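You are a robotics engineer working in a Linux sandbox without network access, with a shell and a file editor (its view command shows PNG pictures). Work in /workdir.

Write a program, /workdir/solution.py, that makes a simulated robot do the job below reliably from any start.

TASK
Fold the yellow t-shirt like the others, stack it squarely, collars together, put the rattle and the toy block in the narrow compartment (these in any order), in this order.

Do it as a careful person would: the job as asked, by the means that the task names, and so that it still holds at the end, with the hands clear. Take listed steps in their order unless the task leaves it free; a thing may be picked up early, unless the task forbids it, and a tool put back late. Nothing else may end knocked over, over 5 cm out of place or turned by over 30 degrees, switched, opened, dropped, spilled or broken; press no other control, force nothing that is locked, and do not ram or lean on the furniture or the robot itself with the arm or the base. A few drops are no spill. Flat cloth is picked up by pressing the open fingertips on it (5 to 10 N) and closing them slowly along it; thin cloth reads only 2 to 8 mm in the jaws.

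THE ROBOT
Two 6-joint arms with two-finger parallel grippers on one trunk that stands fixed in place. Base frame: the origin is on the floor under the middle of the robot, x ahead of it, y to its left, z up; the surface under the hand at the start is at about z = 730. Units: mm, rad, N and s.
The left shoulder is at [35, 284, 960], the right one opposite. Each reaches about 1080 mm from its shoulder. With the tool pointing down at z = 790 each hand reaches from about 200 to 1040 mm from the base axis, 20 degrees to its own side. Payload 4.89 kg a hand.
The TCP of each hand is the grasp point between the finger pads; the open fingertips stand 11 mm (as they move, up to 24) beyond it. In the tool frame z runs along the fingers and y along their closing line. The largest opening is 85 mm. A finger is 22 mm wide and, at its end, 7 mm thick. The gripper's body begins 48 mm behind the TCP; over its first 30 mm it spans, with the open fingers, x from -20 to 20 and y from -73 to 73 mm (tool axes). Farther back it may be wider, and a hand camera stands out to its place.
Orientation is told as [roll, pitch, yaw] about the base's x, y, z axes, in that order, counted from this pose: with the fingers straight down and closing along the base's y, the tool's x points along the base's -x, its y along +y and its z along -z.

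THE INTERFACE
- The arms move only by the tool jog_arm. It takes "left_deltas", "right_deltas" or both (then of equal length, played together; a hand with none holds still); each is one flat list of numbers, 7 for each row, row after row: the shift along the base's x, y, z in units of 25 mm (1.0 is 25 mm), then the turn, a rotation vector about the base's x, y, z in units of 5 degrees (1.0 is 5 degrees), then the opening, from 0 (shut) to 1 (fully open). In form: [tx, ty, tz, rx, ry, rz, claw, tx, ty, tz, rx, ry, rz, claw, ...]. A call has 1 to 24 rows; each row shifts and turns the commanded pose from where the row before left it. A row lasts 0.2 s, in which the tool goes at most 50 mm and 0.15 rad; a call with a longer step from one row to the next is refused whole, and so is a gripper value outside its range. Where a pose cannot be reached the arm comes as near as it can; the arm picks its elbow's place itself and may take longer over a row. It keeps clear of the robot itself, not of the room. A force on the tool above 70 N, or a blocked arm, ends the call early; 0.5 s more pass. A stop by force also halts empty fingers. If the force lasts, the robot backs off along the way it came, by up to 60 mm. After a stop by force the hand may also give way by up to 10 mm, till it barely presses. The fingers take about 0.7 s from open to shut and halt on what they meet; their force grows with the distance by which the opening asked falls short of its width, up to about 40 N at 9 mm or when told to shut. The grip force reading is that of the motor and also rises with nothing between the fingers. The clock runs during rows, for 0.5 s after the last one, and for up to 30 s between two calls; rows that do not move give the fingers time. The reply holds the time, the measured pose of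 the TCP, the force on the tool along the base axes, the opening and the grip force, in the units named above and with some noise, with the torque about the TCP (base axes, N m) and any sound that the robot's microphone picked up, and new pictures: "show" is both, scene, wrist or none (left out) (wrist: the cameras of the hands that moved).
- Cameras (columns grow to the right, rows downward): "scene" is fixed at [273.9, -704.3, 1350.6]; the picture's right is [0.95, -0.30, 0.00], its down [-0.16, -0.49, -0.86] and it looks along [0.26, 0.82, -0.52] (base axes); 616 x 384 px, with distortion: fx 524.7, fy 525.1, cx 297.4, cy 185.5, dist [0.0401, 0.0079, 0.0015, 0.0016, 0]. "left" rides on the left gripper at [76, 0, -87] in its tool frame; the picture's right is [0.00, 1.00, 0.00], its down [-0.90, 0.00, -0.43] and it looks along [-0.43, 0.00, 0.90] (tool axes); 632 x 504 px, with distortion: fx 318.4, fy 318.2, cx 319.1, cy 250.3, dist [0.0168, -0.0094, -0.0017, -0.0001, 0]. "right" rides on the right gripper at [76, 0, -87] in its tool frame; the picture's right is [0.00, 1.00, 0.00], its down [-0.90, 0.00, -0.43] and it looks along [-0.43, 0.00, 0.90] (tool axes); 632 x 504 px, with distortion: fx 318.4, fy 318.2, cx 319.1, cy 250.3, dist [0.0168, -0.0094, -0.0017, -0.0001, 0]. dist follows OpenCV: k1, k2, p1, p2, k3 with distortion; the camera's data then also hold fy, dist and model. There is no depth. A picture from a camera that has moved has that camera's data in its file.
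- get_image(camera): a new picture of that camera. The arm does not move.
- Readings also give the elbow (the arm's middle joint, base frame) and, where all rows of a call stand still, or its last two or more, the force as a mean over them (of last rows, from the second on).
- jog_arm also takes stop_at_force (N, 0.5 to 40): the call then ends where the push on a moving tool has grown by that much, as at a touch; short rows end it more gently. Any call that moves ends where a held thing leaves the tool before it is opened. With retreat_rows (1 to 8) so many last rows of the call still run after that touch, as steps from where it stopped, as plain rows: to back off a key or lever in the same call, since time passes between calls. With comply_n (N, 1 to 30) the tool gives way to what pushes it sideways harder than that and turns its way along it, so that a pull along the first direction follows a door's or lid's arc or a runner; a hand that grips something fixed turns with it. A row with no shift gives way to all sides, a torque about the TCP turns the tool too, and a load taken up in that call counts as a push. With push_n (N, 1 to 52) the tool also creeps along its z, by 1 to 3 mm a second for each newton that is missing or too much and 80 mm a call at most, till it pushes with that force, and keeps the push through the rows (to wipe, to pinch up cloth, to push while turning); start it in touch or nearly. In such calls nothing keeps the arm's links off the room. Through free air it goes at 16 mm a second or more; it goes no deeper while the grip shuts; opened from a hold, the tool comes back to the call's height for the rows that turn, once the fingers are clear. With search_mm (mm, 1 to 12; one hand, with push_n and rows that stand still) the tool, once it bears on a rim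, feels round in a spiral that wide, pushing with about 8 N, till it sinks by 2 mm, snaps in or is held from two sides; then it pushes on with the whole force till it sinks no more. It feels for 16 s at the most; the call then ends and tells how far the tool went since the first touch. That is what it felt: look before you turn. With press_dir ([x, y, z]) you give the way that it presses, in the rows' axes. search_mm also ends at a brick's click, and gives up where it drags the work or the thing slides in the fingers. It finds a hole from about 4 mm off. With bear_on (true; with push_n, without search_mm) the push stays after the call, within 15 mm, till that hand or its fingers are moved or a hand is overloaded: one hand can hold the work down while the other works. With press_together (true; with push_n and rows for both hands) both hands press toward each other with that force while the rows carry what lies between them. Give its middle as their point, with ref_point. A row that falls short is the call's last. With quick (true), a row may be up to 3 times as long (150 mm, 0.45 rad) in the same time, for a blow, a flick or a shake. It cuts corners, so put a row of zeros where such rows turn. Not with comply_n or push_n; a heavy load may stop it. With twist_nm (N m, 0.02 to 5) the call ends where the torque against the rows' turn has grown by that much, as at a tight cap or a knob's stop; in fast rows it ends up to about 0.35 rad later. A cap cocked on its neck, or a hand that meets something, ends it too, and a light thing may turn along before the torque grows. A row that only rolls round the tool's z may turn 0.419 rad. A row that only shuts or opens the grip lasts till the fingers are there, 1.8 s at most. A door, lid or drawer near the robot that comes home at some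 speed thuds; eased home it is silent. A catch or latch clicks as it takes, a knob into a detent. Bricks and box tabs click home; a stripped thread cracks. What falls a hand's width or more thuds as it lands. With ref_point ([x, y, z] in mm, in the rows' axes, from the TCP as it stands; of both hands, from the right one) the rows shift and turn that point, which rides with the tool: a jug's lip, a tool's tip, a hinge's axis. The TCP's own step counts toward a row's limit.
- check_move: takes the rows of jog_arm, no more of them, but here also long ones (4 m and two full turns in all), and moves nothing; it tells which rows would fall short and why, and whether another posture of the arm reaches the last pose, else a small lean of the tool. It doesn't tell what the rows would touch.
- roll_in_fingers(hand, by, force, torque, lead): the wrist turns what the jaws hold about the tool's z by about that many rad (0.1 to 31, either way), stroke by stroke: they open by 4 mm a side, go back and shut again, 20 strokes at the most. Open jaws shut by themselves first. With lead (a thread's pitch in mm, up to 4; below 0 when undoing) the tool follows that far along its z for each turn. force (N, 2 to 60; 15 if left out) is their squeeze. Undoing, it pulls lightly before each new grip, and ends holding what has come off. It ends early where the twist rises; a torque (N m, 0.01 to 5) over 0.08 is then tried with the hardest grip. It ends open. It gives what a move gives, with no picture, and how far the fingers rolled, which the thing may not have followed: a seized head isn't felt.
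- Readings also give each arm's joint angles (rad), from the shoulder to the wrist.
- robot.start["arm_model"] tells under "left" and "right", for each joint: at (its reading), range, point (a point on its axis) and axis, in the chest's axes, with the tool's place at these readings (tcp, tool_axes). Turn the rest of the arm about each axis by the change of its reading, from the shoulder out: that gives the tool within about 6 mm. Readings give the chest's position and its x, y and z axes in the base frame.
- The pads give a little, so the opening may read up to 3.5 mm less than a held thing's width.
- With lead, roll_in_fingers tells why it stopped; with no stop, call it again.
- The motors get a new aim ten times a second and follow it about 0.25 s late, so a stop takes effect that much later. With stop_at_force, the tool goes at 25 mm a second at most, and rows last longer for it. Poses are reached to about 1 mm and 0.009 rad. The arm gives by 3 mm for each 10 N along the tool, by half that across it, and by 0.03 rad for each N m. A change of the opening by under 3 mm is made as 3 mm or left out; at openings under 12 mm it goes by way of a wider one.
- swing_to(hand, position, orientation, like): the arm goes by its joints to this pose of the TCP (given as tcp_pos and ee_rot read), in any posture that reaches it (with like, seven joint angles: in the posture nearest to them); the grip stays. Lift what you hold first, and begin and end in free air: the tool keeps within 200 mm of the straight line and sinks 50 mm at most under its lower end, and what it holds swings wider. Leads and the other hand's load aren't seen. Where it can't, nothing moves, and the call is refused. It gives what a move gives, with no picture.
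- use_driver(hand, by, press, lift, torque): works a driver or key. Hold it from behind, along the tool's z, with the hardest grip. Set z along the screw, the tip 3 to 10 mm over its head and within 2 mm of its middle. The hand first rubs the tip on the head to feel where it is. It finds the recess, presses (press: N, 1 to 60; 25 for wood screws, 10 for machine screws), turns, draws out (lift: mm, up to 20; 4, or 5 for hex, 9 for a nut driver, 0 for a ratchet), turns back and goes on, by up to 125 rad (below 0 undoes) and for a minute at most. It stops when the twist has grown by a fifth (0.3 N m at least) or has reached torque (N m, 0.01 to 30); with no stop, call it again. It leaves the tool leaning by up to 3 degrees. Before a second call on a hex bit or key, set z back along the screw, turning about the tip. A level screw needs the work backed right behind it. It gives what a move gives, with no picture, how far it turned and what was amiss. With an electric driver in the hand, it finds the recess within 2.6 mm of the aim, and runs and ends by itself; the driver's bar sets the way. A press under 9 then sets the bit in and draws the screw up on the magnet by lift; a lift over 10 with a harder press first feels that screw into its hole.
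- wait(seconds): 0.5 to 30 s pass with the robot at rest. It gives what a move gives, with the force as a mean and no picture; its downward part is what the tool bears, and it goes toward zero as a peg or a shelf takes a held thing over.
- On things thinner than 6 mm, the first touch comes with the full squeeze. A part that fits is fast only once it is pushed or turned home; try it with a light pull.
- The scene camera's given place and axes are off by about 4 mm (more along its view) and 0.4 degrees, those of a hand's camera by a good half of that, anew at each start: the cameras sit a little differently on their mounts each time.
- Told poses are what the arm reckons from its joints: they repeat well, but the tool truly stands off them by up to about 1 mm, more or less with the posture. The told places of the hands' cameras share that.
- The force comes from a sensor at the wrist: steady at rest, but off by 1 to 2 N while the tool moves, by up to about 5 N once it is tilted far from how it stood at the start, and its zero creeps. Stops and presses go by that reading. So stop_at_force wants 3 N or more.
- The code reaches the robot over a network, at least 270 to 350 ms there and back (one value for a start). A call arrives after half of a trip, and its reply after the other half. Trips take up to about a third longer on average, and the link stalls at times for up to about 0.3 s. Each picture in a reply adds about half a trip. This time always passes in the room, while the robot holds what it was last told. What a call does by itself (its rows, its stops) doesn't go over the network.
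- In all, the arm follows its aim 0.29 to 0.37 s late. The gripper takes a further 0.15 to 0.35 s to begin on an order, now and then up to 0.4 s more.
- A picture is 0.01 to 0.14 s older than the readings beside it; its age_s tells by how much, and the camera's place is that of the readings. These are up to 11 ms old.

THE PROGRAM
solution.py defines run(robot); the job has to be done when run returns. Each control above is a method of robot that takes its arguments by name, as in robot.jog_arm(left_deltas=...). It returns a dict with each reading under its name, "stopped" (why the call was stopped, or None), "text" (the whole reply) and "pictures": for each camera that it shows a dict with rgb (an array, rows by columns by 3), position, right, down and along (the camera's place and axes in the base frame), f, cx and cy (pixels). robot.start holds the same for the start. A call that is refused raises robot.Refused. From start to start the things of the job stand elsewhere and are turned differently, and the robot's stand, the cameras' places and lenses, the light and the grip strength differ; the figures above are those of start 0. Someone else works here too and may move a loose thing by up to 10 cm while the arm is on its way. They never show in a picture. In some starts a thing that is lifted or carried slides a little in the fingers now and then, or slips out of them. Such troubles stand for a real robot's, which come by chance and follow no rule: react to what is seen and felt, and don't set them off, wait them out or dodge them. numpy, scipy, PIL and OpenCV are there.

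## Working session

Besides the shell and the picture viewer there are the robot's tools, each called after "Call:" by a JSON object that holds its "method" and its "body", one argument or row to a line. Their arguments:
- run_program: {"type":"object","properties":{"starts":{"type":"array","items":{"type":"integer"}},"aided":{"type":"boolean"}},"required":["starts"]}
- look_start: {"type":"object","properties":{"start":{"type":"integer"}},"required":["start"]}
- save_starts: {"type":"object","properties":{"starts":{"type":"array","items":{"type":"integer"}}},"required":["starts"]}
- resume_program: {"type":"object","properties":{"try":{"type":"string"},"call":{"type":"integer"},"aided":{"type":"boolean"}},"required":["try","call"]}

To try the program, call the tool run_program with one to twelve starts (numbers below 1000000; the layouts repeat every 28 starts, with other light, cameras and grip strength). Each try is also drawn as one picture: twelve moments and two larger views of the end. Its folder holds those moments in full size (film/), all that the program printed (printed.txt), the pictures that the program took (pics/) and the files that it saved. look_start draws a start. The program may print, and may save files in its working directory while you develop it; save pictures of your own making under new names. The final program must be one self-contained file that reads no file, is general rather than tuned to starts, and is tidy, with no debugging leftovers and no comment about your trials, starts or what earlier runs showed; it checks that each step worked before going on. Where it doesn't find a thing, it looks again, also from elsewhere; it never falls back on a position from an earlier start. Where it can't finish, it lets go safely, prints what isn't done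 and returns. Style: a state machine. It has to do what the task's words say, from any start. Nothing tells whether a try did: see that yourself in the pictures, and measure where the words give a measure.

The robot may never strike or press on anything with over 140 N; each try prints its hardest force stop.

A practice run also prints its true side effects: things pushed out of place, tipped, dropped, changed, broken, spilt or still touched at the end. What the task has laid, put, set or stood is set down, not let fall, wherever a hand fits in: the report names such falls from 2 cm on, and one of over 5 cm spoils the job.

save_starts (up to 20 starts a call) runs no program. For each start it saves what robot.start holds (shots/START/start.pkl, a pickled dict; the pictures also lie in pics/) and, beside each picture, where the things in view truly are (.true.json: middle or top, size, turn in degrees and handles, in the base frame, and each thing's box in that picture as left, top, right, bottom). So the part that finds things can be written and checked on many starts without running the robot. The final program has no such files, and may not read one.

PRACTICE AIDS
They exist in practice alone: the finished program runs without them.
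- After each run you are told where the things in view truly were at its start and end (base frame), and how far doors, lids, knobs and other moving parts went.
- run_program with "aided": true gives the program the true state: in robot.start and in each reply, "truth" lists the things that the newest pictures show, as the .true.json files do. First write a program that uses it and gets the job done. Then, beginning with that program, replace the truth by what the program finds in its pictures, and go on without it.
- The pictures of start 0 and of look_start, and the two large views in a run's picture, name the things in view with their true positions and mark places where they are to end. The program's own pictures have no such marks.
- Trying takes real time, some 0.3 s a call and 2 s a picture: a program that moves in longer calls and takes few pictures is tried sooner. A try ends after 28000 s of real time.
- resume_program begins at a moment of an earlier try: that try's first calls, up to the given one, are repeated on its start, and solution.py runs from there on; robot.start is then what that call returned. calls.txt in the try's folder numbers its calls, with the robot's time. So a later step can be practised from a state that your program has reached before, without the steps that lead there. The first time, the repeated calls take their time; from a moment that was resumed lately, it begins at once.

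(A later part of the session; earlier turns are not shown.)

Call:
{"method": "run_program", "body": {
  "starts": [2,30,58,86,114,142,170,198,226,254,282,310],
  "aided": true
}}

```text
start 2: the program ran to its end; ended at 68 s after 20 calls; force stops 0; side effects: none; picture: runs/006_start2/film.png
truly, at the start (base frame, mm): baby t-shirt middle [414.0, -217.0, 753.0], its own corners (two of the hem, then the upper outer ends) [[456.0, -157.0, 765.0], [474.0, -307.0, 732.0], [320.0, -242.0, 731.0], [437.0, -139.0, 757.0]], the middle of its top edge [452.0, -146.0, 732.0], 25% lying open; rattle middle [708.0, 54.0, 748.0], turned 21.0 degrees; narrow compartment top [714.0, -190.0, 735.0], turned -97.0 degrees; toy block middle [902.0, 224.0, 750.0], turned 135.0 degrees; folded baby t-shirt middle [696.0, -350.0, 765.0], turned -96.0 degrees; folded baby t-shirt middle [693.0, -352.0, 745.0], turned -99.0 degrees; gift tray middle [700.0, -299.0, 743.0], turned -97.0 degrees; square plate middle [650.0, 490.0, 738.0], turned -90.0 degrees; napkin middle [413.0, 498.0, 748.0], its own corners [[438.0, 519.0, 731.0], [476.0, 453.0, 769.0], [411.0, 461.0, 781.0], [396.0, 587.0, 731.0]], 15% lying open; boxwood sprig middle [643.0, 641.0, 798.0], turned -90.0 degrees
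truly, at the end (base frame, mm): baby t-shirt middle [489.0, -19.0, 750.0], its own corners (two of the hem, then the upper outer ends) [[589.0, -63.0, 735.0], [543.0, -97.0, 732.0], [313.0, -70.0, 741.0], [498.0, -24.0, 731.0]], the middle of its top edge [484.0, -31.0, 733.0], 32% lying open; rattle middle [708.0, 54.0, 748.0], turned 21.0 degrees; narrow compartment top [714.0, -190.0, 735.0], turned -97.0 degrees; toy block middle [902.0, 224.0, 750.0], turned 135.0 degrees; napkin middle [413.0, 498.0, 748.0], its own corners [[438.0, 519.0, 731.0], [476.0, 453.0, 769.0], [411.0, 461.0, 781.0], [396.0, 587.0, 731.0]], 15% lying open; boxwood sprig middle [643.0, 641.0, 798.0], turned -90.0 degrees; billy button flower middle [589.0, 673.0, 769.0], turned -90.0 degrees; square plate middle [650.0, 490.0, 738.0], turned -90.0 degrees; pink spray rose middle [645.0, 703.0, 801.0], turned -90.0 degrees; walnut block middle [485.0, 708.0, 745.0], turned -90.0 degrees; stem vase middle [590.0, 738.0, 770.0], turned -90.0 degrees; stem rack middle [615.0, 708.0, 745.0], turned -90.0 degrees; table number middle [645.0, 768.0, 788.0], turned -90.0 degrees; tealight holder middle [370.0, 750.0, 741.0], turned -90.0 degrees; leaflet middle [879.0, 590.0, 863.0], turned -90.0 degrees
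.571] F[-0.4, 0.0, 0.3] w0.0 g25.7 r p[577.4, -70.5, 822.2] r[-0.002, 0.0, -0.002] F[-0.1, 0.0, -0.5] w34.3 g0.1  [254s]
look t=43.0 l p[577.8, 310.2, 761.9] r[0.002, 0.002, -1.571] F[-0.1, -0.1, 0.1] w0.0 g26.4 r p[440.5, 40.1, 1020.4] r[-0.003, 0.382, -0.002] F[-0.7, -0.4, -0.2] w85.3 g0.0  [257s]
     {'centre': [393.0, -67.0, 751.0], 'corners': [[392.0, -143.0, 737.0], [582.0, -65.0, 750.0], [379.0, 27.0, 735.0], [284.0, -56.0, 744.0]], 'top_z': 789.0, 'own_corners': [[384.0, -143.0, 742.0], [575.0, -76.0, 738.0], [304.0, -98.0, 752.0], [415.0, 3.0, 737.0]], 'lies_open': 0.28, 'neck': [358.0, -58.0, 732.0]}
above t=46.0 l p[577.8, 310.2, 762.0] r[0.002, 0.002, -1.571] F[0.4, -0.2, -0.1] w0.0 g25.4 r p[319.5, -93.1, 761.9] r[0.0, 0.002, 0.785] F[-0.8, -0.3, 6.0] w29.1 g0.2  [265s]
close t=49.6 l p[577.8, 310.0, 762.0] r[0.002, 0.002, -1.571] F[0.3, -0.1, 0.0] w0.0 g25.5 r p[319.5, -93.2, 762.3] r[0.002, 0.0, 0.787] F[0.2, -0.8, 5.4] w3.1 g34.6  [301s]
 t=53.9 l p[587.6, 290.0, 1089.8] r[0.002, 0.002, -1.571] F[0.1, -0.8, 0.0] w0.0 g25.7 r p[587.9, -49.5, 1087.6] r[0.002, 0.007, 1.569] F[-0.5, -0.1, -0.6] w3.1 g33.8  [336s]
     {'centre': [589.0, -22.0, 873.0], 'corners': [[569.0, -109.0, 834.0], [651.0, -55.0, 775.0], [572.0, 61.0, 772.0], [535.0, 41.0, 740.0]], 'top_z': 1075.0, 'own_corners': [[595.0, -63.0, 735.0], [557.0, -98.0, 832.0], [582.0, -68.0, 1065.0], [529.0, -29.0, 731.0]], 'lies_open': 0.15, 'neck': [553.0, -41.0, 890.0]}
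 t=58.2 l p[317.6, 290.0, 762.9] r[0.003, 0.002, -1.571] F[-0.3, -0.3, 0.1] w0.0 g25.6 r p[318.3, -50.6, 762.5] r[0.002, 0.007, 1.569] F[0.3, 0.0, 0.6] w3.1 g33.7  [365s]
release t=60.8 l p[317.5, 290.1, 822.0] r[0.003, 0.002, -1.571] F[-0.3, -0.5, -0.2] w34.1 g0.1 r p[318.0, -50.6, 822.2] r[0.002, 0.007, 1.569] F[-0.1, -0.4, -1.2] w34.1 g0.0  [381s]
 t=64.2 l p[500.5, 479.2, 999.3] r[-0.004, -0.005, 0.003] F[-0.5, 0.1, 0.1] w34.1 g0.1 r p[318.2, -50.5, 822.4] r[0.002, 0.007, 1.569] F[0.2, -0.1, -1.1] w34.1 g0.1  [384s]
look t=67.7 l p[500.6, 479.2, 999.3] r[-0.002, -0.005, 0.002] F[-0.3, -0.1, -0.3] w34.1 g0.0 r p[459.6, 120.1, 1020.3] r[-0.002, 0.384, 0.004] F[-0.8, -0.4, -0.1] w85.3 g0.1  [387s]
     {'centre': [489.0, -19.0, 750.0], 'corners': [[549.0, -115.0, 740.0], [599.0, 24.0, 745.0], [334.0, -13.0, 741.0], [313.0, -70.0, 741.0]], 'top_z': 789.0, 'own_corners': [[589.0, -63.0, 735.0], [543.0, -97.0, 732.0], [313.0, -70.0, 741.0], [498.0, -24.0, 731.0]], 'lies_open': 0.32, 'neck': [484.0, -31.0, 733.0]}
04:16:28

start 30: the program ran to its end; ended at 75 s after 20 calls; force stops 0; side effects: none; picture: runs/006_start30/film.png
truly, at the start (base frame, mm): baby t-shirt middle [414.0, -218.0, 753.0], its own corners (two of the hem, then the upper outer ends) [[456.0, -157.0, 765.0], [474.0, -308.0, 732.0], [320.0, -242.0, 731.0], [437.0, -139.0, 757.0]], the middle of its top edge [452.0, -147.0, 732.0], 25% lying open; rattle middle [708.0, 53.0, 748.0], turned 21.0 degrees; narrow compartment top [714.0, -190.0, 735.0], turned -97.0 degrees; toy block middle [902.0, 223.0, 750.0], turned 135.0 degrees; folded baby t-shirt middle [696.0, -351.0, 765.0], turned -96.0 degrees; folded baby t-shirt middle [693.0, -353.0, 745.0], turned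 -99.0 degrees; gift tray middle [700.0, -299.0, 743.0], turned -97.0 degrees; square plate middle [650.0, 490.0, 738.0], turned -90.0 degrees; boxwood sprig middle [643.0, 640.0, 798.0], turned -90.0 degrees; napkin middle [413.0, 498.0, 748.0], its own corners [[439.0, 519.0, 731.0], [476.0, 453.0, 769.0], [411.0, 461.0, 781.0], [396.0, 587.0, 731.0]], 15% lying open
truly, at the end (base frame, mm): baby t-shirt middle [441.0, -44.0, 745.0], its own corners (two of the hem, then the upper outer ends) [[581.0, -7.0, 732.0], [559.0, -69.0, 746.0], [313.0, -67.0, 751.0], [550.0, -83.0, 731.0]], the middle of its top edge [378.0, -23.0, 731.0], 37% lying open; rattle middle [708.0, 53.0, 748.0], turned 21.0 degrees; narrow compartment top [714.0, -190.0, 735.0], turned -97.0 degrees; toy block middle [902.0, 223.0, 750.0], turned 135.0 degrees; napkin middle [413.0, 498.0, 748.0], its own corners [[439.0, 519.0, 731.0], [476.0, 453.0, 769.0], [411.0, 461.0, 781.0], [396.0, 587.0, 731.0]], 15% lying open; boxwood sprig middle [643.0, 640.0, 798.0], turned -90.0 degrees; square plate middle [650.0, 490.0, 738.0], turned -90.0 degrees; pink spray rose middle [645.0, 703.0, 801.0], turned -90.0 degrees; leaflet middle [879.0, 590.0, 863.0], turned -90.0 degrees
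4, 0.0, -1.571] F[-0.2, -0.3, 0.1] w0.0 g25.0 r p[576.9, -69.9, 822.8] r[-0.002, 0.005, 0.0] F[-0.1, 0.3, -0.4] w33.6 g0.1  [267s]
look t=46.5 l p[577.8, 309.7, 762.2] r[-0.004, 0.0, -1.571] F[-0.2, -0.6, 0.0] w0.0 g24.6 r p[440.7, 39.9, 1019.8] r[-0.002, 0.38, 0.0] F[-0.2, -0.4, -1.0] w85.1 g0.0  [270s]
     {'centre': [409.0, -62.0, 746.0], 'corners': [[344.0, -139.0, 739.0], [582.0, -67.0, 748.0], [494.0, 17.0, 746.0], [266.0, -39.0, 723.0]], 'top_z': 782.0, 'own_corners': [[361.0, -136.0, 732.0], [575.0, -74.0, 737.0], [302.0, -97.0, 744.0], [505.0, 3.0, 731.0]], 'lies_open': 0.35, 'neck': [306.0, -15.0, 732.0]}
above t=49.5 l p[578.4, 310.1, 762.6] r[-0.004, 0.0, -1.571] F[-0.4, 0.1, -0.1] w0.0 g25.0 r p[317.2, -91.6, 760.6] r[0.002, 0.003, 0.791] F[-0.2, 0.2, 0.7] w29.3 g0.1  [276s]
close t=56.8 l p[578.4, 309.8, 762.5] r[-0.004, 0.0, -1.571] F[-0.5, -0.4, 0.0] w0.0 g25.0 r p[317.7, -91.6, 759.4] r[0.005, -0.002, 0.79] F[-0.5, 0.0, 5.6] w6.5 g9.1  [351s]
 t=61.0 l p[588.1, 290.0, 1089.8] r[-0.004, 0.0, -1.571] F[-0.5, -0.2, 0.3] w0.0 g25.4 r p[587.6, -49.8, 1088.0] r[-0.004, 0.007, 1.569] F[-0.2, -0.1, -0.9] w5.1 g5.2  [388s]
     {'centre': [598.0, -30.0, 934.0], 'corners': [[536.0, -88.0, 1028.0], [667.0, -76.0, 841.0], [656.0, 8.0, 831.0], [550.0, 24.0, 795.0]], 'top_z': 1078.0, 'own_corners': [[596.0, 6.0, 756.0], [648.0, -10.0, 830.0], [586.0, -66.0, 1065.0], [610.0, -50.0, 803.0]], 'lies_open': 0.13, 'neck': [553.0, -74.0, 995.0]}
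 t=65.3 l p[318.0, 289.9, 762.7] r[-0.004, 0.0, -1.573] F[-0.4, -0.2, 0.3] w0.0 g25.5 r p[318.2, -49.5, 762.5] r[-0.005, 0.007, 1.569] F[0.8, 0.0, 2.7] w5.5 g5.1  [418s]
release t=68.1 l p[317.6, 289.7, 822.1] r[-0.004, 0.0, -1.571] F[-0.4, -0.3, 0.0] w34.0 g0.1 r p[317.1, -50.0, 821.3] r[-0.007, 0.005, 1.569] F[-0.4, -0.1, -0.3] w34.4 g0.1  [437s]
 t=71.4 l p[500.5, 481.2, 999.9] r[-0.007, -0.002, 0.0] F[-0.5, -0.2, -0.1] w34.0 g0.0 r p[317.4, -49.9, 821.2] r[-0.005, 0.007, 1.569] F[-0.2, 0.0, -0.4] w34.4 g0.1  [441s]
look t=74.8 l p[500.4, 481.0, 1000.0] r[-0.007, -0.002, -0.002] F[-0.6, -0.1, -0.2] w34.0 g0.1 r p[460.4, 120.5, 1021.3] r[0.003, 0.382, 0.006] F[-0.1, -0.2, -1.2] w85.1 g0.2  [445s]
     {'centre': [441.0, -44.0, 745.0], 'corners': [[513.0, -151.0, 736.0], [601.0, -6.0, 735.0], [309.0, 3.0, 739.0], [284.0, -20.0, 741.0]], 'top_z': 779.0, 'own_corners': [[581.0, -7.0, 732.0], [559.0, -69.0, 746.0], [313.0, -67.0, 751.0], [550.0, -83.0, 731.0]], 'lies_open': 0.37, 'neck': [378.0, -23.0, 731.0]}
04:17:25

start 58: the program ran to its end; ended at 71 s after 20 calls; force stops 0; side effects: none; picture: runs/006_start58/film.png
truly, at the start (base frame, mm): baby t-shirt middle [414.0, -218.0, 753.0], its own corners (two of the hem, then the upper outer ends) [[456.0, -157.0, 765.0], [474.0, -308.0, 732.0], [320.0, -242.0, 731.0], [437.0, -139.0, 757.0]], the middle of its top edge [452.0, -147.0, 732.0], 25% lying open; rattle middle [708.0, 53.0, 748.0], turned 21.0 degrees; narrow compartment top [714.0, -190.0, 735.0], turned -97.0 degrees; toy block middle [902.0, 223.0, 750.0], turned 135.0 degrees; folded baby t-shirt middle [696.0, -351.0, 765.0], turned -96.0 degrees; square plate middle [650.0, 490.0, 738.0], turned -90.0 degrees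; gift tray middle [700.0, -299.0, 743.0], turned -97.0 degrees; folded baby t-shirt middle [693.0, -353.0, 745.0], turned -99.0 degrees
truly, at the end (base frame, mm): baby t-shirt middle [495.0, -17.0, 748.0], its own corners (two of the hem, then the upper outer ends) [[620.0, -61.0, 732.0], [545.0, -80.0, 733.0], [303.0, -68.0, 740.0], [528.0, -18.0, 731.0]], the middle of its top edge [485.0, -51.0, 732.0], 34% lying open; rattle middle [708.0, 53.0, 748.0], turned 21.0 degrees; narrow compartment top [714.0, -190.0, 735.0], turned -97.0 degrees; toy block middle [902.0, 223.0, 750.0], turned 135.0 degrees; napkin middle [413.0, 498.0, 748.0], its own corners [[439.0, 519.0, 731.0], [476.0, 453.0, 769.0], [411.0, 461.0, 781.0], [396.0, 587.0, 731.0]], 15% lying open; square plate middle [650.0, 490.0, 738.0], turned -90.0 degrees; walnut block middle [485.0, 708.0, 745.0], turned -90.0 degrees; leaflet middle [879.0, 590.0, 863.0], turned -90.0 degrees
0] r[-0.002, 0.0, -1.569] F[-0.1, -0.3, 0.0] w0.0 g29.1 r p[577.1, -69.9, 822.8] r[0.0, -0.003, -0.005] F[-0.2, -0.1, 0.0] w34.3 g0.1  [243s]
look t=42.4 l p[577.6, 310.1, 761.9] r[-0.002, 0.0, -1.569] F[0.2, -0.4, 0.3] w0.0 g28.8 r p[440.4, 39.5, 1020.3] r[-0.003, 0.384, 0.0] F[-0.5, -0.3, -0.9] w85.3 g0.0  [248s]
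     {'centre': [398.0, -68.0, 748.0], 'corners': [[372.0, -153.0, 739.0], [577.0, -57.0, 736.0], [393.0, 65.0, 734.0], [276.0, -97.0, 736.0]], 'top_z': 778.0, 'own_corners': [[379.0, -150.0, 746.0], [568.0, -75.0, 732.0], [317.0, -139.0, 736.0], [382.0, 62.0, 735.0]], 'lies_open': 0.33, 'neck': [311.0, -62.0, 732.0]}
above t=45.4 l p[577.6, 310.0, 762.1] r[-0.002, 0.0, -1.569] F[0.2, -0.2, 0.3] w0.0 g29.0 r p[329.0, -128.2, 760.5] r[0.002, 0.002, 0.787] F[0.0, -0.3, 1.0] w29.9 g0.1  [253s]
close t=52.7 l p[577.7, 309.7, 762.0] r[-0.002, 0.0, -1.569] F[-0.2, -0.4, -0.2] w0.0 g29.2 r p[328.9, -127.8, 758.7] r[0.002, 0.002, 0.789] F[-1.5, 0.2, 6.1] w4.4 g7.2  [317s]
 t=56.9 l p[587.4, 289.9, 1089.7] r[-0.002, 0.0, -1.569] F[0.4, -0.5, 0.4] w0.0 g29.6 r p[587.9, -50.6, 1088.6] r[0.0, 0.0, 1.569] F[0.0, 0.0, -1.1] w3.9 g5.1  [351s]
     {'centre': [592.0, -22.0, 876.0], 'corners': [[548.0, -87.0, 929.0], [666.0, -49.0, 744.0], [602.0, 46.0, 772.0], [530.0, 46.0, 743.0]], 'top_z': 1077.0, 'own_corners': [[618.0, -63.0, 732.0], [597.0, -92.0, 835.0], [589.0, -73.0, 1070.0], [541.0, -21.0, 732.0]], 'lies_open': 0.15, 'neck': [563.0, -68.0, 889.0]}
 t=61.2 l p[317.6, 290.1, 762.1] r[-0.002, 0.0, -1.569] F[0.3, -0.3, 0.5] w0.0 g29.3 r p[318.3, -49.8, 761.9] r[-0.002, 0.0, 1.567] F[0.3, 0.2, 0.6] w3.9 g5.1  [379s]
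release t=63.7 l p[317.7, 290.3, 821.5] r[0.0, 0.0, -1.569] F[-0.6, -0.1, -0.4] w34.1 g0.0 r p[318.2, -49.8, 821.8] r[-0.002, 0.0, 1.567] F[0.5, -0.4, -1.0] w34.1 g0.1  [391s]
 t=67.1 l p[500.7, 480.1, 1000.7] r[-0.005, 0.0, 0.006] F[0.0, -0.8, -1.0] w34.1 g0.0 r p[318.2, -49.9, 821.7] r[-0.002, 0.0, 1.567] F[0.1, -0.5, -0.7] w34.1 g0.0  [395s]
look t=70.4 l p[500.6, 479.9, 1000.9] r[-0.004, -0.001, 0.002] F[-0.1, -0.7, -0.6] w34.1 g0.1 r p[459.4, 120.7, 1020.0] r[-0.005, 0.384, -0.003] F[-0.4, 0.5, -0.8] w84.8 g0.0  [398s]
     {'centre': [495.0, -17.0, 748.0], 'corners': [[303.0, -68.0, 740.0], [643.0, -40.0, 740.0], [586.0, 53.0, 750.0], [314.0, -34.0, 747.0]], 'top_z': 786.0, 'own_corners': [[620.0, -61.0, 732.0], [545.0, -80.0, 733.0], [303.0, -68.0, 740.0], [528.0, -18.0, 731.0]], 'lies_open': 0.34, 'neck': [485.0, -51.0, 732.0]}
04:17:29

start 86: the program ran to its end; ended at 69 s after 20 calls; force stops 0; side effects: none; picture: runs/006_start86/film.png
truly, at the start (base frame, mm): baby t-shirt middle [414.0, -218.0, 753.0], its own corners (two of the hem, then the upper outer ends) [[456.0, -157.0, 765.0], [474.0, -308.0, 732.0], [320.0, -242.0, 731.0], [437.0, -139.0, 757.0]], the middle of its top edge [452.0, -147.0, 732.0], 25% lying open; rattle middle [708.0, 53.0, 748.0], turned 21.0 degrees; narrow compartment top [714.0, -190.0, 735.0], turned -97.0 degrees; toy block middle [902.0, 223.0, 750.0], turned 135.0 degrees; folded baby t-shirt middle [696.0, -351.0, 765.0], turned -96.0 degrees; folded baby t-shirt middle [693.0, -353.0, 745.0], turned -99.0 degrees; gift tray middle [700.0, -299.0, 743.0], turned -97.0 degrees; boxwood sprig middle [643.0, 640.0, 798.0], turned -90.0 degrees; napkin middle [413.0, 498.0, 748.0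], its own corners [[439.0, 519.0, 731.0], [476.0, 453.0, 769.0], [411.0, 461.0, 781.0], [396.0, 587.0, 731.0]], 15% lying open; pink spray rose middle [645.0, 703.0, 801.0], turned -90.0 degrees; billy button flower middle [590.0, 673.0, 769.0], turned -90.0 degrees; walnut block middle [485.0, 708.0, 745.0], turned -90.0 degrees; tealight holder middle [370.0, 750.0, 741.0], turned -90.0 degrees; stem vase middle [590.0, 738.0, 770.0], turned -90.0 degrees; stem rack middle [615.0, 708.0, 745.0], turned -90.0 degrees; square plate middle [650.0, 490.0, 738.0], turned -90.0 degrees
truly, at the end (base frame, mm): baby t-shirt middle [482.0, -12.0, 748.0], its own corners (two of the hem, then the upper outer ends) [[625.0, -30.0, 732.0], [553.0, -58.0, 774.0], [328.0, -67.0, 751.0], [522.0, -35.0, 731.0]], the middle of its top edge [460.0, -66.0, 741.0], 32% lying open; rattle middle [708.0, 53.0, 748.0], turned 21.0 degrees; narrow compartment top [714.0, -190.0, 735.0], turned -97.0 degrees; toy block middle [902.0, 223.0, 750.0], turned 135.0 degrees; napkin middle [413.0, 498.0, 748.0], its own corners [[439.0, 519.0, 731.0], [476.0, 453.0, 769.0], [411.0, 461.0, 781.0], [396.0, 587.0, 731.0]], 15% lying open; square plate middle [650.0, 490.0, 738.0], turned -90.0 degrees; leaflet middle [879.0, 590.0, 863.0], turned -90.0 degrees
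 0.005, -1.572] F[-0.5, 0.3, 0.4] w0.0 g29.4 r p[578.2, -69.8, 822.5] r[0.004, 0.0, 0.004] F[0.0, -0.6, -0.5] w34.4 g0.0  [248s]
look t=43.7 l p[578.0, 310.6, 762.3] r[-0.003, 0.005, -1.572] F[-0.2, 0.1, 0.5] w0.0 g29.7 r p[440.1, 39.9, 1020.5] r[-0.003, 0.379, 0.002] F[1.0, -0.5, 0.2] w85.2 g0.1  [251s]
     {'centre': [403.0, -74.0, 749.0], 'corners': [[333.0, -162.0, 731.0], [580.0, -80.0, 738.0], [576.0, -57.0, 732.0], [278.0, -67.0, 744.0]], 'top_z': 782.0, 'own_corners': [[382.0, -145.0, 736.0], [573.0, -80.0, 733.0], [327.0, -155.0, 734.0], [325.0, -10.0, 741.0]], 'lies_open': 0.31, 'neck': [316.0, -50.0, 737.0]}
above t=46.7 l p[578.0, 310.6, 762.3] r[-0.003, 0.005, -1.572] F[0.1, 0.3, 0.3] w0.0 g29.4 r p[338.0, -143.2, 760.1] r[-0.002, 0.007, 0.785] F[0.4, 0.3, -0.1] w30.0 g0.0  [257s]
close t=50.4 l p[577.9, 310.6, 762.4] r[-0.003, 0.005, -1.572] F[-0.1, 0.3, 0.4] w0.0 g29.6 r p[338.6, -143.5, 756.4] r[0.0, 0.005, 0.784] F[-0.5, -0.3, 6.4] w3.1 g37.1  [285s]
 t=54.4 l p[588.6, 289.7, 1090.0] r[-0.003, 0.005, -1.572] F[0.0, 0.9, 0.0] w0.0 g29.6 r p[587.8, -50.1, 1087.7] r[0.002, 0.005, 1.569] F[0.2, -0.3, -0.9] w3.1 g36.9  [317s]
     {'centre': [585.0, -26.0, 881.0], 'corners': [[537.0, -102.0, 951.0], [659.0, -45.0, 830.0], [633.0, 32.0, 767.0], [519.0, -16.0, 746.0]], 'top_z': 1074.0, 'own_corners': [[621.0, -32.0, 733.0], [607.0, -68.0, 836.0], [587.0, -68.0, 1072.0], [525.0, -36.0, 731.0]], 'lies_open': 0.13, 'neck': [538.0, -84.0, 909.0]}
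 t=58.8 l p[317.8, 289.6, 763.0] r[-0.002, 0.005, -1.572] F[0.1, -0.2, 0.0] w0.0 g29.2 r p[318.0, -49.0, 762.4] r[0.002, 0.004, 1.569] F[1.0, 0.0, 1.3] w3.1 g37.0  [345s]
release t=61.5 l p[318.1, 290.0, 822.1] r[-0.002, 0.003, -1.572] F[-0.2, 0.2, -0.1] w34.0 g0.0 r p[317.3, -49.3, 821.9] r[0.002, 0.004, 1.569] F[0.1, 0.4, -0.7] w34.0 g0.0  [360s]
 t=64.9 l p[500.0, 479.0, 999.6] r[-0.003, 0.003, 0.0] F[0.2, 0.3, 0.2] w34.0 g0.1 r p[317.9, -49.2, 822.4] r[0.002, 0.004, 1.569] F[0.2, 0.2, -0.7] w34.0 g0.1  [365s]
look t=68.3 l p[500.7, 479.5, 999.4] r[-0.002, 0.003, -0.002] F[0.1, 0.6, 0.1] w34.0 g0.1 r p[459.7, 119.4, 1020.0] r[-0.003, 0.382, 0.0] F[0.4, -0.2, -0.5] w85.2 g0.0  [369s]
     {'centre': [482.0, -12.0, 748.0], 'corners': [[328.0, -67.0, 751.0], [637.0, -34.0, 740.0], [599.0, 65.0, 733.0], [314.0, -22.0, 745.0]], 'top_z': 786.0, 'own_corners': [[625.0, -30.0, 732.0], [553.0, -58.0, 774.0], [328.0, -67.0, 751.0], [522.0, -35.0, 731.0]], 'lies_open': 0.32, 'neck': [460.0, -66.0, 741.0]}
04:17:13

start 114: the program ran to its end; ended at 73 s after 20 calls; force stops 0; side effects: none; picture: runs/006_start114/film.png
truly, at the start (base frame, mm): baby t-shirt middle [414.0, -217.0, 753.0], its own corners (two of the hem, then the upper outer ends) [[456.0, -157.0, 765.0], [474.0, -307.0, 732.0], [320.0, -242.0, 731.0], [437.0, -139.0, 757.0]], the middle of its top edge [452.0, -146.0, 732.0], 25% lying open; rattle middle [708.0, 54.0, 748.0], turned 21.0 degrees; narrow compartment top [714.0, -190.0, 735.0], turned -97.0 degrees; toy block middle [902.0, 224.0, 750.0], turned 135.0 degrees; folded baby t-shirt middle [696.0, -350.0, 765.0], turned -96.0 degrees; napkin middle [413.0, 498.0, 748.0], its own corners [[438.0, 519.0, 731.0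], [476.0, 453.0, 769.0], [411.0, 461.0, 781.0], [396.0, 587.0, 731.0]], 15% lying open; folded baby t-shirt middle [693.0, -352.0, 745.0], turned -99.0 degrees; gift tray middle [700.0, -299.0, 743.0], turned -97.0 degrees; billy button flower middle [589.0, 673.0, 769.0], turned -90.0 degrees; boxwood sprig middle [643.0, 641.0, 798.0], turned -90.0 degrees; walnut block middle [485.0, 708.0, 745.0], turned -90.0 degrees; pink spray rose middle [645.0, 703.0, 801.0], turned -90.0 degrees; tealight holder middle [370.0, 750.0, 741.0], turned -90.0 degrees; stem rack middle [615.0, 708.0, 745.0], turned -90.0 degrees; square plate middle [650.0, 490.0, 738.0], turned -90.0 degrees
truly, at the end (base frame, mm): baby t-shirt middle [489.0, -14.0, 745.0], its own corners (two of the hem, then the upper outer ends) [[592.0, -108.0, 732.0], [559.0, -6.0, 773.0], [321.0, -71.0, 734.0], [586.0, 7.0, 731.0]], the middle of its top edge [476.0, -4.0, 732.0], 39% lying open; rattle middle [708.0, 54.0, 748.0], turned 21.0 degrees; narrow compartment top [714.0, -190.0, 735.0], turned -97.0 degrees; toy block middle [902.0, 224.0, 750.0], turned 135.0 degrees; napkin middle [413.0, 498.0, 748.0], its own corners [[438.0, 519.0, 731.0], [476.0, 453.0, 769.0], [411.0, 461.0, 781.0], [396.0, 587.0, 731.0]], 15% lying open; square plate middle [650.0, 490.0, 738.0], turned -90.0 degrees; leaflet middle [879.0, 590.0, 863.0], turned -90.0 degrees
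, 762.3] r[-0.005, 0.005, -1.564] F[-0.3, 0.6, 0.2] w0.0 g17.3 r p[577.9, -70.0, 822.1] r[0.0, -0.007, 0.002] F[0.8, -0.5, -0.5] w34.3 g0.1  [270s]
look t=44.6 l p[577.9, 310.1, 762.2] r[-0.005, 0.005, -1.564] F[-0.8, 0.6, 0.5] w0.0 g17.7 r p[439.9, 39.3, 1020.9] r[-0.002, 0.38, 0.0] F[2.0, -1.0, -0.6] w85.1 g0.0  [274s]
     {'centre': [394.0, -72.0, 750.0], 'corners': [[384.0, -180.0, 742.0], [586.0, -66.0, 749.0], [357.0, 35.0, 733.0], [275.0, -68.0, 737.0]], 'top_z': 784.0, 'own_corners': [[393.0, -178.0, 732.0], [576.0, -77.0, 741.0], [312.0, -114.0, 745.0], [388.0, 29.0, 737.0]], 'lies_open': 0.32, 'neck': [317.0, -31.0, 732.0]}
above t=47.6 l p[577.8, 309.9, 762.4] r[-0.005, 0.005, -1.564] F[-0.9, 0.6, -0.5] w0.0 g18.1 r p[326.8, -106.8, 761.0] r[0.005, 0.005, 0.789] F[0.0, -1.5, 5.3] w29.7 g0.6  [281s]
close t=55.0 l p[577.9, 310.0, 762.4] r[-0.005, 0.005, -1.564] F[-0.8, 0.6, 0.0] w0.0 g17.7 r p[326.8, -107.1, 759.8] r[0.004, 0.0, 0.791] F[0.0, -1.1, 6.3] w5.6 g3.6  [357s]
 t=59.0 l p[588.1, 290.1, 1090.2] r[-0.005, 0.005, -1.564] F[0.2, 0.0, -0.5] w0.0 g17.6 r p[587.6, -49.6, 1088.5] r[0.0, 0.007, 1.56] F[0.4, -0.2, -0.7] w3.3 g22.5  [389s]
     {'centre': [594.0, -25.0, 885.0], 'corners': [[622.0, -106.0, 733.0], [672.0, -39.0, 806.0], [575.0, 31.0, 764.0], [530.0, -59.0, 939.0]], 'top_z': 1078.0, 'own_corners': [[625.0, -97.0, 732.0], [621.0, 32.0, 847.0], [585.0, -72.0, 1061.0], [587.0, 3.0, 731.0]], 'lies_open': 0.14, 'neck': [534.0, -41.0, 904.0]}
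 t=63.3 l p[318.2, 289.4, 762.9] r[-0.005, 0.005, -1.564] F[-0.2, 0.4, 0.4] w0.0 g17.4 r p[317.9, -49.9, 762.6] r[0.0, 0.007, 1.56] F[0.6, -0.3, 0.8] w3.3 g23.2  [417s]
release t=66.0 l p[318.0, 289.4, 822.0] r[-0.005, 0.005, -1.564] F[-1.1, 0.0, -0.2] w34.0 g0.0 r p[317.8, -50.1, 821.9] r[0.0, 0.007, 1.56] F[0.1, 0.0, -0.4] w34.0 g0.1  [431s]
 t=69.4 l p[500.6, 480.7, 999.9] r[-0.002, 0.002, -0.005] F[-0.2, 0.2, -0.5] w34.0 g0.1 r p[318.3, -50.0, 821.8] r[0.0, 0.007, 1.56] F[0.6, -0.1, -0.3] w34.0 g0.0  [437s]
look t=72.8 l p[500.5, 480.4, 1000.1] r[0.0, 0.0, -0.007] F[-0.3, 0.2, -0.5] w34.0 g0.0 r p[459.1, 120.3, 1020.2] r[0.0, 0.384, 0.007] F[1.9, -0.6, 0.2] w85.1 g0.0  [440s]
     {'centre': [489.0, -14.0, 745.0], 'corners': [[588.0, -116.0, 737.0], [626.0, 22.0, 736.0], [358.0, 12.0, 745.0], [314.0, -64.0, 733.0]], 'top_z': 779.0, 'own_corners': [[592.0, -108.0, 732.0], [559.0, -6.0, 773.0], [321.0, -71.0, 734.0], [586.0, 7.0, 731.0]], 'lies_open': 0.39, 'neck': [476.0, -4.0, 732.0]}
04:17:22

start 142: the program ran to its end; ended at 72 s after 20 calls; force stops 0; side effects: none; picture: runs/006_start142/film.png
truly, at the start (base frame, mm): baby t-shirt middle [414.0, -218.0, 753.0], its own corners (two of the hem, then the upper outer ends) [[456.0, -157.0, 765.0], [474.0, -308.0, 732.0], [320.0, -242.0, 731.0], [437.0, -139.0, 757.0]], the middle of its top edge [452.0, -147.0, 732.0], 25% lying open; rattle middle [708.0, 53.0, 748.0], turned 21.0 degrees; narrow compartment top [714.0, -190.0, 735.0], turned -97.0 degrees; toy block middle [902.0, 223.0, 750.0], turned 135.0 degrees; folded baby t-shirt middle [696.0, -351.0, 765.0], turned -96.0 degrees; folded baby t-shirt middle [693.0, -353.0, 745.0], turned -99.0 degrees; gift tray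 middle [700.0, -299.0, 743.0], turned -97.0 degrees
truly, at the end (base frame, mm): baby t-shirt middle [492.0, -19.0, 749.0], its own corners (two of the hem, then the upper outer ends) [[608.0, -43.0, 732.0], [566.0, -18.0, 772.0], [307.0, -67.0, 738.0], [564.0, 8.0, 731.0]], the middle of its top edge [484.0, -3.0, 739.0], 31% lying open; rattle middle [708.0, 53.0, 748.0], turned 21.0 degrees; narrow compartment top [714.0, -190.0, 735.0], turned -97.0 degrees; toy block middle [902.0, 223.0, 750.0], turned 135.0 degrees; napkin middle [413.0, 498.0, 748.0], its own corners [[439.0, 519.0, 731.0], [476.0, 453.0, 769.0], [411.0, 461.0, 781.0], [396.0, 587.0, 731.0]], 15% lying open; boxwood sprig middle [643.0, 640.0, 798.0], turned -90.0 degrees; billy button flower middle [590.0, 673.0, 769.0], turned -90.0 degrees; square plate middle [650.0, 490.0, 738.0], turned -90.0 degrees; pink spray rose middle [645.0, 703.0, 801.0], turned -90.0 degrees; walnut block middle [485.0, 708.0, 745.0], turned -90.0 degrees; stem vase middle [590.0, 738.0, 770.0], turned -90.0 degrees; stem rack middle [615.0, 708.0, 745.0], turned -90.0 degrees; table number middle [645.0, 768.0, 788.0], turned -90.0 degrees; tealight holder middle [370.0, 750.0, 741.0], turned -90.0 degrees; leaflet middle [879.0, 590.0, 863.0], turned -90.0 degrees
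.004, -0.002, -1.569] F[0.6, 0.1, 0.3] w0.0 g32.7 r p[577.1, -70.0, 821.5] r[0.002, -0.004, 0.001] F[-0.5, 0.1, 0.2] w33.6 g0.0  [271s]
look t=47.3 l p[578.6, 310.3, 762.5] r[-0.004, -0.002, -1.569] F[0.6, -0.3, 0.1] w0.0 g32.8 r p[440.0, 40.2, 1021.0] r[-0.007, 0.381, -0.003] F[0.2, -0.6, -0.1] w85.2 g0.1  [274s]
     {'centre': [382.0, -67.0, 747.0], 'corners': [[340.0, -142.0, 740.0], [582.0, -63.0, 748.0], [383.0, 35.0, 734.0], [273.0, -55.0, 750.0]], 'top_z': 781.0, 'own_corners': [[380.0, -131.0, 732.0], [576.0, -71.0, 736.0], [299.0, -106.0, 760.0], [389.0, 15.0, 756.0]], 'lies_open': 0.31, 'neck': [316.0, -67.0, 739.0]}
above t=50.3 l p[578.6, 310.4, 762.6] r[-0.002, -0.002, -1.569] F[0.6, -0.1, -0.1] w0.0 g33.1 r p[313.7, -99.2, 761.9] r[0.004, 0.002, 0.784] F[-1.0, -0.4, 7.5] w30.4 g0.7  [282s]
close t=53.3 l p[578.5, 310.0, 762.6] r[-0.004, -0.002, -1.569] F[0.3, -0.2, 0.1] w0.0 g32.5 r p[313.4, -98.9, 761.4] r[0.002, -0.005, 0.787] F[-1.4, -0.8, 6.3] w2.8 g41.1  [314s]
 t=57.6 l p[588.4, 290.1, 1090.3] r[-0.004, -0.002, -1.569] F[0.3, 0.1, 0.2] w0.0 g33.0 r p[587.9, -50.1, 1088.3] r[0.0, 0.009, 1.567] F[-0.5, 0.1, 0.0] w2.8 g40.5  [350s]
     {'centre': [587.0, -20.0, 881.0], 'corners': [[612.0, -81.0, 814.0], [650.0, -21.0, 833.0], [540.0, 43.0, 778.0], [513.0, -43.0, 942.0]], 'top_z': 1079.0, 'own_corners': [[611.0, -31.0, 731.0], [650.0, -21.0, 833.0], [586.0, -70.0, 1066.0], [585.0, 10.0, 731.0]], 'lies_open': 0.13, 'neck': [533.0, -40.0, 900.0]}
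 t=62.0 l p[318.0, 289.9, 763.1] r[-0.002, -0.002, -1.569] F[0.6, 0.3, 0.6] w0.0 g33.0 r p[318.0, -49.9, 762.7] r[0.0, 0.009, 1.567] F[0.3, 0.6, 0.8] w2.8 g40.7  [380s]
release t=64.6 l p[317.9, 289.9, 821.9] r[-0.002, -0.003, -1.569] F[0.1, 0.1, -0.3] w34.0 g0.1 r p[317.8, -50.3, 822.3] r[0.0, 0.007, 1.567] F[-0.8, 0.3, 0.3] w34.0 g0.1  [395s]
 t=68.2 l p[500.6, 479.8, 1000.0] r[-0.002, 0.0, 0.002] F[-0.1, -0.3, 0.1] w34.0 g0.1 r p[317.9, -50.2, 822.4] r[0.0, 0.009, 1.567] F[-0.5, 0.3, 0.1] w34.0 g0.1  [399s]
look t=71.6 l p[500.4, 479.8, 1000.1] r[0.0, 0.0, 0.0] F[-0.1, 0.1, -0.2] w34.0 g0.0 r p[459.3, 120.4, 1020.5] r[-0.005, 0.382, -0.002] F[0.0, -0.8, -0.3] w85.2 g0.0  [402s]
     {'centre': [492.0, -19.0, 749.0], 'corners': [[623.0, -47.0, 745.0], [627.0, 4.0, 743.0], [326.0, -17.0, 743.0], [312.0, -75.0, 739.0]], 'top_z': 782.0, 'own_corners': [[608.0, -43.0, 732.0], [566.0, -18.0, 772.0], [307.0, -67.0, 738.0], [564.0, 8.0, 731.0]], 'lies_open': 0.31, 'neck': [484.0, -3.0, 739.0]}
04:16:43

start 170: the program ran to its end; ended at 72 s after 20 calls; force stops 0; side effects: none; picture: runs/006_start170/film.png
truly, at the start (base frame, mm): baby t-shirt middle [414.0, -217.0, 753.0], its own corners (two of the hem, then the upper outer ends) [[456.0, -157.0, 765.0], [474.0, -307.0, 732.0], [320.0, -242.0, 731.0], [437.0, -139.0, 757.0]], the middle of its top edge [452.0, -146.0, 732.0], 25% lying open; rattle middle [708.0, 54.0, 748.0], turned 21.0 degrees; narrow compartment top [714.0, -190.0, 735.0], turned -97.0 degrees; toy block middle [902.0, 224.0, 750.0], turned 135.0 degrees; folded baby t-shirt middle [696.0, -350.0, 765.0], turned -96.0 degrees; folded baby t-shirt middle [693.0, -352.0, 745.0], turned -99.0 degrees; gift tray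 middle [700.0, -299.0, 743.0], turned -97.0 degrees; square plate middle [650.0, 490.0, 738.0], turned -90.0 degrees; napkin middle [413.0, 498.0, 748.0], its own corners [[438.0, 519.0, 731.0], [476.0, 453.0, 769.0], [411.0, 461.0, 781.0], [396.0, 587.0, 731.0]], 15% lying open; boxwood sprig middle [643.0, 641.0, 798.0], turned -90.0 degrees
truly, at the end (base frame, mm): baby t-shirt middle [486.0, -22.0, 748.0], its own corners (two of the hem, then the upper outer ends) [[615.0, -50.0, 742.0], [558.0, -42.0, 743.0], [308.0, -78.0, 742.0], [481.0, -55.0, 731.0]], the middle of its top edge [455.0, -45.0, 732.0], 30% lying open; rattle middle [708.0, 54.0, 748.0], turned 21.0 degrees; narrow compartment top [714.0, -190.0, 735.0], turned -97.0 degrees; toy block middle [902.0, 224.0, 750.0], turned 135.0 degrees; napkin middle [413.0, 498.0, 748.0], its own corners [[438.0, 519.0, 731.0], [476.0, 453.0, 769.0], [411.0, 461.0, 781.0], [396.0, 587.0, 731.0]], 15% lying open; boxwood sprig middle [643.0, 641.0, 798.0], turned -90.0 degrees; billy button flower middle [589.0, 673.0, 769.0], turned -90.0 degrees; square plate middle [650.0, 490.0, 738.0], turned -90.0 degrees; pink spray rose middle [645.0, 703.0, 801.0], turned -90.0 degrees; walnut block middle [485.0, 708.0, 745.0], turned -90.0 degrees; stem vase middle [590.0, 738.0, 770.0], turned -90.0 degrees; stem rack middle [615.0, 708.0, 745.0], turned -90.0 degrees; table number middle [645.0, 768.0, 788.0], turned -90.0 degrees; tealight holder middle [370.0, 750.0, 741.0], turned -90.0 degrees; leaflet middle [879.0, 590.0, 863.0], turned -90.0 degrees
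, -0.002, -1.565] F[-0.5, 0.2, 0.4] w0.0 g24.4 r p[576.9, -69.6, 822.4] r[0.005, -0.002, -0.005] F[0.1, -0.1, -0.1] w34.4 g0.1  [263s]
look t=42.9 l p[577.7, 310.8, 762.4] r[0.0, -0.002, -1.565] F[-0.4, 0.0, 0.4] w0.0 g24.3 r p[440.4, 40.0, 1019.4] r[-0.005, 0.379, -0.002] F[0.5, -0.1, 0.3] w85.3 g0.0  [268s]
     {'centre': [389.0, -68.0, 752.0], 'corners': [[573.0, -94.0, 741.0], [576.0, -77.0, 738.0], [310.0, 8.0, 749.0], [284.0, -55.0, 739.0]], 'top_z': 790.0, 'own_corners': [[374.0, -118.0, 770.0], [572.0, -86.0, 736.0], [302.0, -93.0, 742.0], [312.0, 0.0, 738.0]], 'lies_open': 0.27, 'neck': [348.0, -38.0, 732.0]}
above t=45.9 l p[577.8, 310.7, 762.4] r[0.0, -0.002, -1.565] F[-0.2, -0.2, 0.1] w0.0 g23.7 r p[317.6, -88.5, 761.1] r[0.002, 0.005, 0.791] F[-0.8, -0.1, 3.7] w29.6 g0.3  [275s]
close t=53.5 l p[577.8, 310.4, 762.4] r[0.0, -0.002, -1.565] F[-0.3, 0.0, 0.2] w0.0 g24.4 r p[317.6, -88.3, 760.3] r[0.002, 0.002, 0.792] F[0.3, -0.7, 5.8] w5.2 g4.9  [347s]
 t=57.8 l p[587.8, 290.0, 1090.2] r[0.0, -0.002, -1.565] F[0.0, -0.4, -0.8] w0.0 g24.3 r p[588.0, -50.3, 1088.4] r[-0.003, 0.004, 1.565] F[-0.1, 0.3, -0.2] w3.1 g29.9  [384s]
     {'centre': [593.0, -31.0, 875.0], 'corners': [[656.0, -71.0, 784.0], [678.0, -47.0, 761.0], [553.0, 35.0, 785.0], [520.0, -51.0, 939.0]], 'top_z': 1076.0, 'own_corners': [[649.0, -56.0, 741.0], [593.0, -56.0, 819.0], [589.0, -79.0, 1064.0], [547.0, -52.0, 731.0]], 'lies_open': 0.14, 'neck': [539.0, -59.0, 898.0]}
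 t=62.1 l p[317.9, 289.9, 762.3] r[0.0, -0.002, -1.565] F[0.5, -0.2, -0.3] w0.0 g24.0 r p[318.3, -50.3, 762.6] r[-0.003, 0.004, 1.565] F[0.8, 0.2, 0.9] w3.1 g29.7  [410s]
release t=64.8 l p[317.9, 290.1, 822.0] r[0.001, -0.002, -1.566] F[-0.1, 0.3, -0.7] w34.0 g0.1 r p[317.5, -50.3, 822.5] r[-0.003, 0.002, 1.565] F[0.1, 0.4, -0.2] w34.0 g0.1  [426s]
 t=68.2 l p[500.7, 479.3, 999.3] r[-0.005, 0.0, -0.003] F[0.0, -0.1, -0.1] w34.0 g0.1 r p[317.8, -50.3, 822.6] r[-0.003, 0.004, 1.565] F[0.4, 0.4, -0.1] w34.0 g0.0  [430s]
look t=71.6 l p[500.8, 479.3, 999.6] r[-0.003, 0.0, -0.005] F[-0.1, 0.0, -0.1] w34.0 g0.0 r p[459.5, 120.1, 1019.3] r[0.003, 0.382, 0.002] F[0.5, -0.3, -0.4] w85.3 g0.1  [434s]
     {'centre': [486.0, -22.0, 748.0], 'corners': [[308.0, -78.0, 742.0], [619.0, -63.0, 742.0], [588.0, 33.0, 745.0], [319.0, -34.0, 739.0]], 'top_z': 783.0, 'own_corners': [[615.0, -50.0, 742.0], [558.0, -42.0, 743.0], [308.0, -78.0, 742.0], [481.0, -55.0, 731.0]], 'lies_open': 0.3, 'neck': [455.0, -45.0, 732.0]}
04:17:14

start 198: the program ran to its end; ended at 67 s after 20 calls; force stops 0; side effects: none; picture: runs/006_start198/film.png
truly, at the start (base frame, mm): baby t-shirt middle [414.0, -218.0, 753.0], its own corners (two of the hem, then the upper outer ends) [[456.0, -157.0, 765.0], [474.0, -308.0, 732.0], [320.0, -242.0, 731.0], [437.0, -139.0, 757.0]], the middle of its top edge [452.0, -147.0, 732.0], 25% lying open; rattle middle [708.0, 53.0, 748.0], turned 21.0 degrees; narrow compartment top [714.0, -190.0, 735.0], turned -97.0 degrees; toy block middle [902.0, 223.0, 750.0], turned 135.0 degrees; folded baby t-shirt middle [696.0, -351.0, 765.0], turned -96.0 degrees; folded baby t-shirt middle [693.0, -353.0, 745.0], turned -99.0 degrees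; gift tray middle [700.0, -299.0, 743.0], turned -97.0 degrees
truly, at the end (base frame, mm): baby t-shirt middle [443.0, -63.0, 743.0], its own corners (two of the hem, then the upper outer ends) [[601.0, -18.0, 732.0], [500.0, 50.0, 735.0], [320.0, -47.0, 731.0], [578.0, -138.0, 736.0]], the middle of its top edge [399.0, -81.0, 731.0], 46% lying open; rattle middle [708.0, 53.0, 748.0], turned 21.0 degrees; narrow compartment top [714.0, -190.0, 735.0], turned -97.0 degrees; toy block middle [902.0, 223.0, 750.0], turned 135.0 degrees; napkin middle [413.0, 498.0, 748.0], its own corners [[439.0, 519.0, 731.0], [476.0, 453.0, 769.0], [411.0, 461.0, 781.0], [396.0, 587.0, 731.0]], 15% lying open; square plate middle [650.0, 490.0, 738.0], turned -90.0 degrees; leaflet middle [879.0, 590.0, 863.0], turned -90.0 degrees
.9, 310.0, 763.0] r[-0.002, 0.0, -1.573] F[-0.3, 0.2, 0.3] w0.0 g31.7 r p[577.3, -70.3, 823.2] r[0.0, -0.005, 0.001] F[0.3, -0.3, -0.2] w34.0 g0.1  [239s]
look t=42.3 l p[577.9, 310.0, 763.0] r[-0.002, 0.0, -1.573] F[-0.1, 0.1, 0.3] w0.0 g30.8 r p[440.0, 40.2, 1019.2] r[0.0, 0.384, 0.002] F[0.5, -0.7, -0.5] w85.2 g0.1  [242s]
     {'centre': [415.0, -64.0, 747.0], 'corners': [[582.0, -73.0, 744.0], [585.0, -65.0, 745.0], [319.0, 22.0, 748.0], [331.0, -98.0, 747.0]], 'top_z': 789.0, 'own_corners': [[364.0, -91.0, 745.0], [577.0, -76.0, 736.0], [358.0, -41.0, 740.0], [499.0, 1.0, 740.0]], 'lies_open': 0.3, 'neck': [334.0, -3.0, 741.0]}
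above t=45.2 l p[577.7, 310.0, 763.2] r[-0.002, 0.0, -1.573] F[0.1, 0.0, 0.4] w0.0 g31.5 r p[373.5, -47.3, 763.7] r[-0.002, 0.005, 0.78] F[-2.2, -0.7, 7.8] w30.4 g0.8  [250s]
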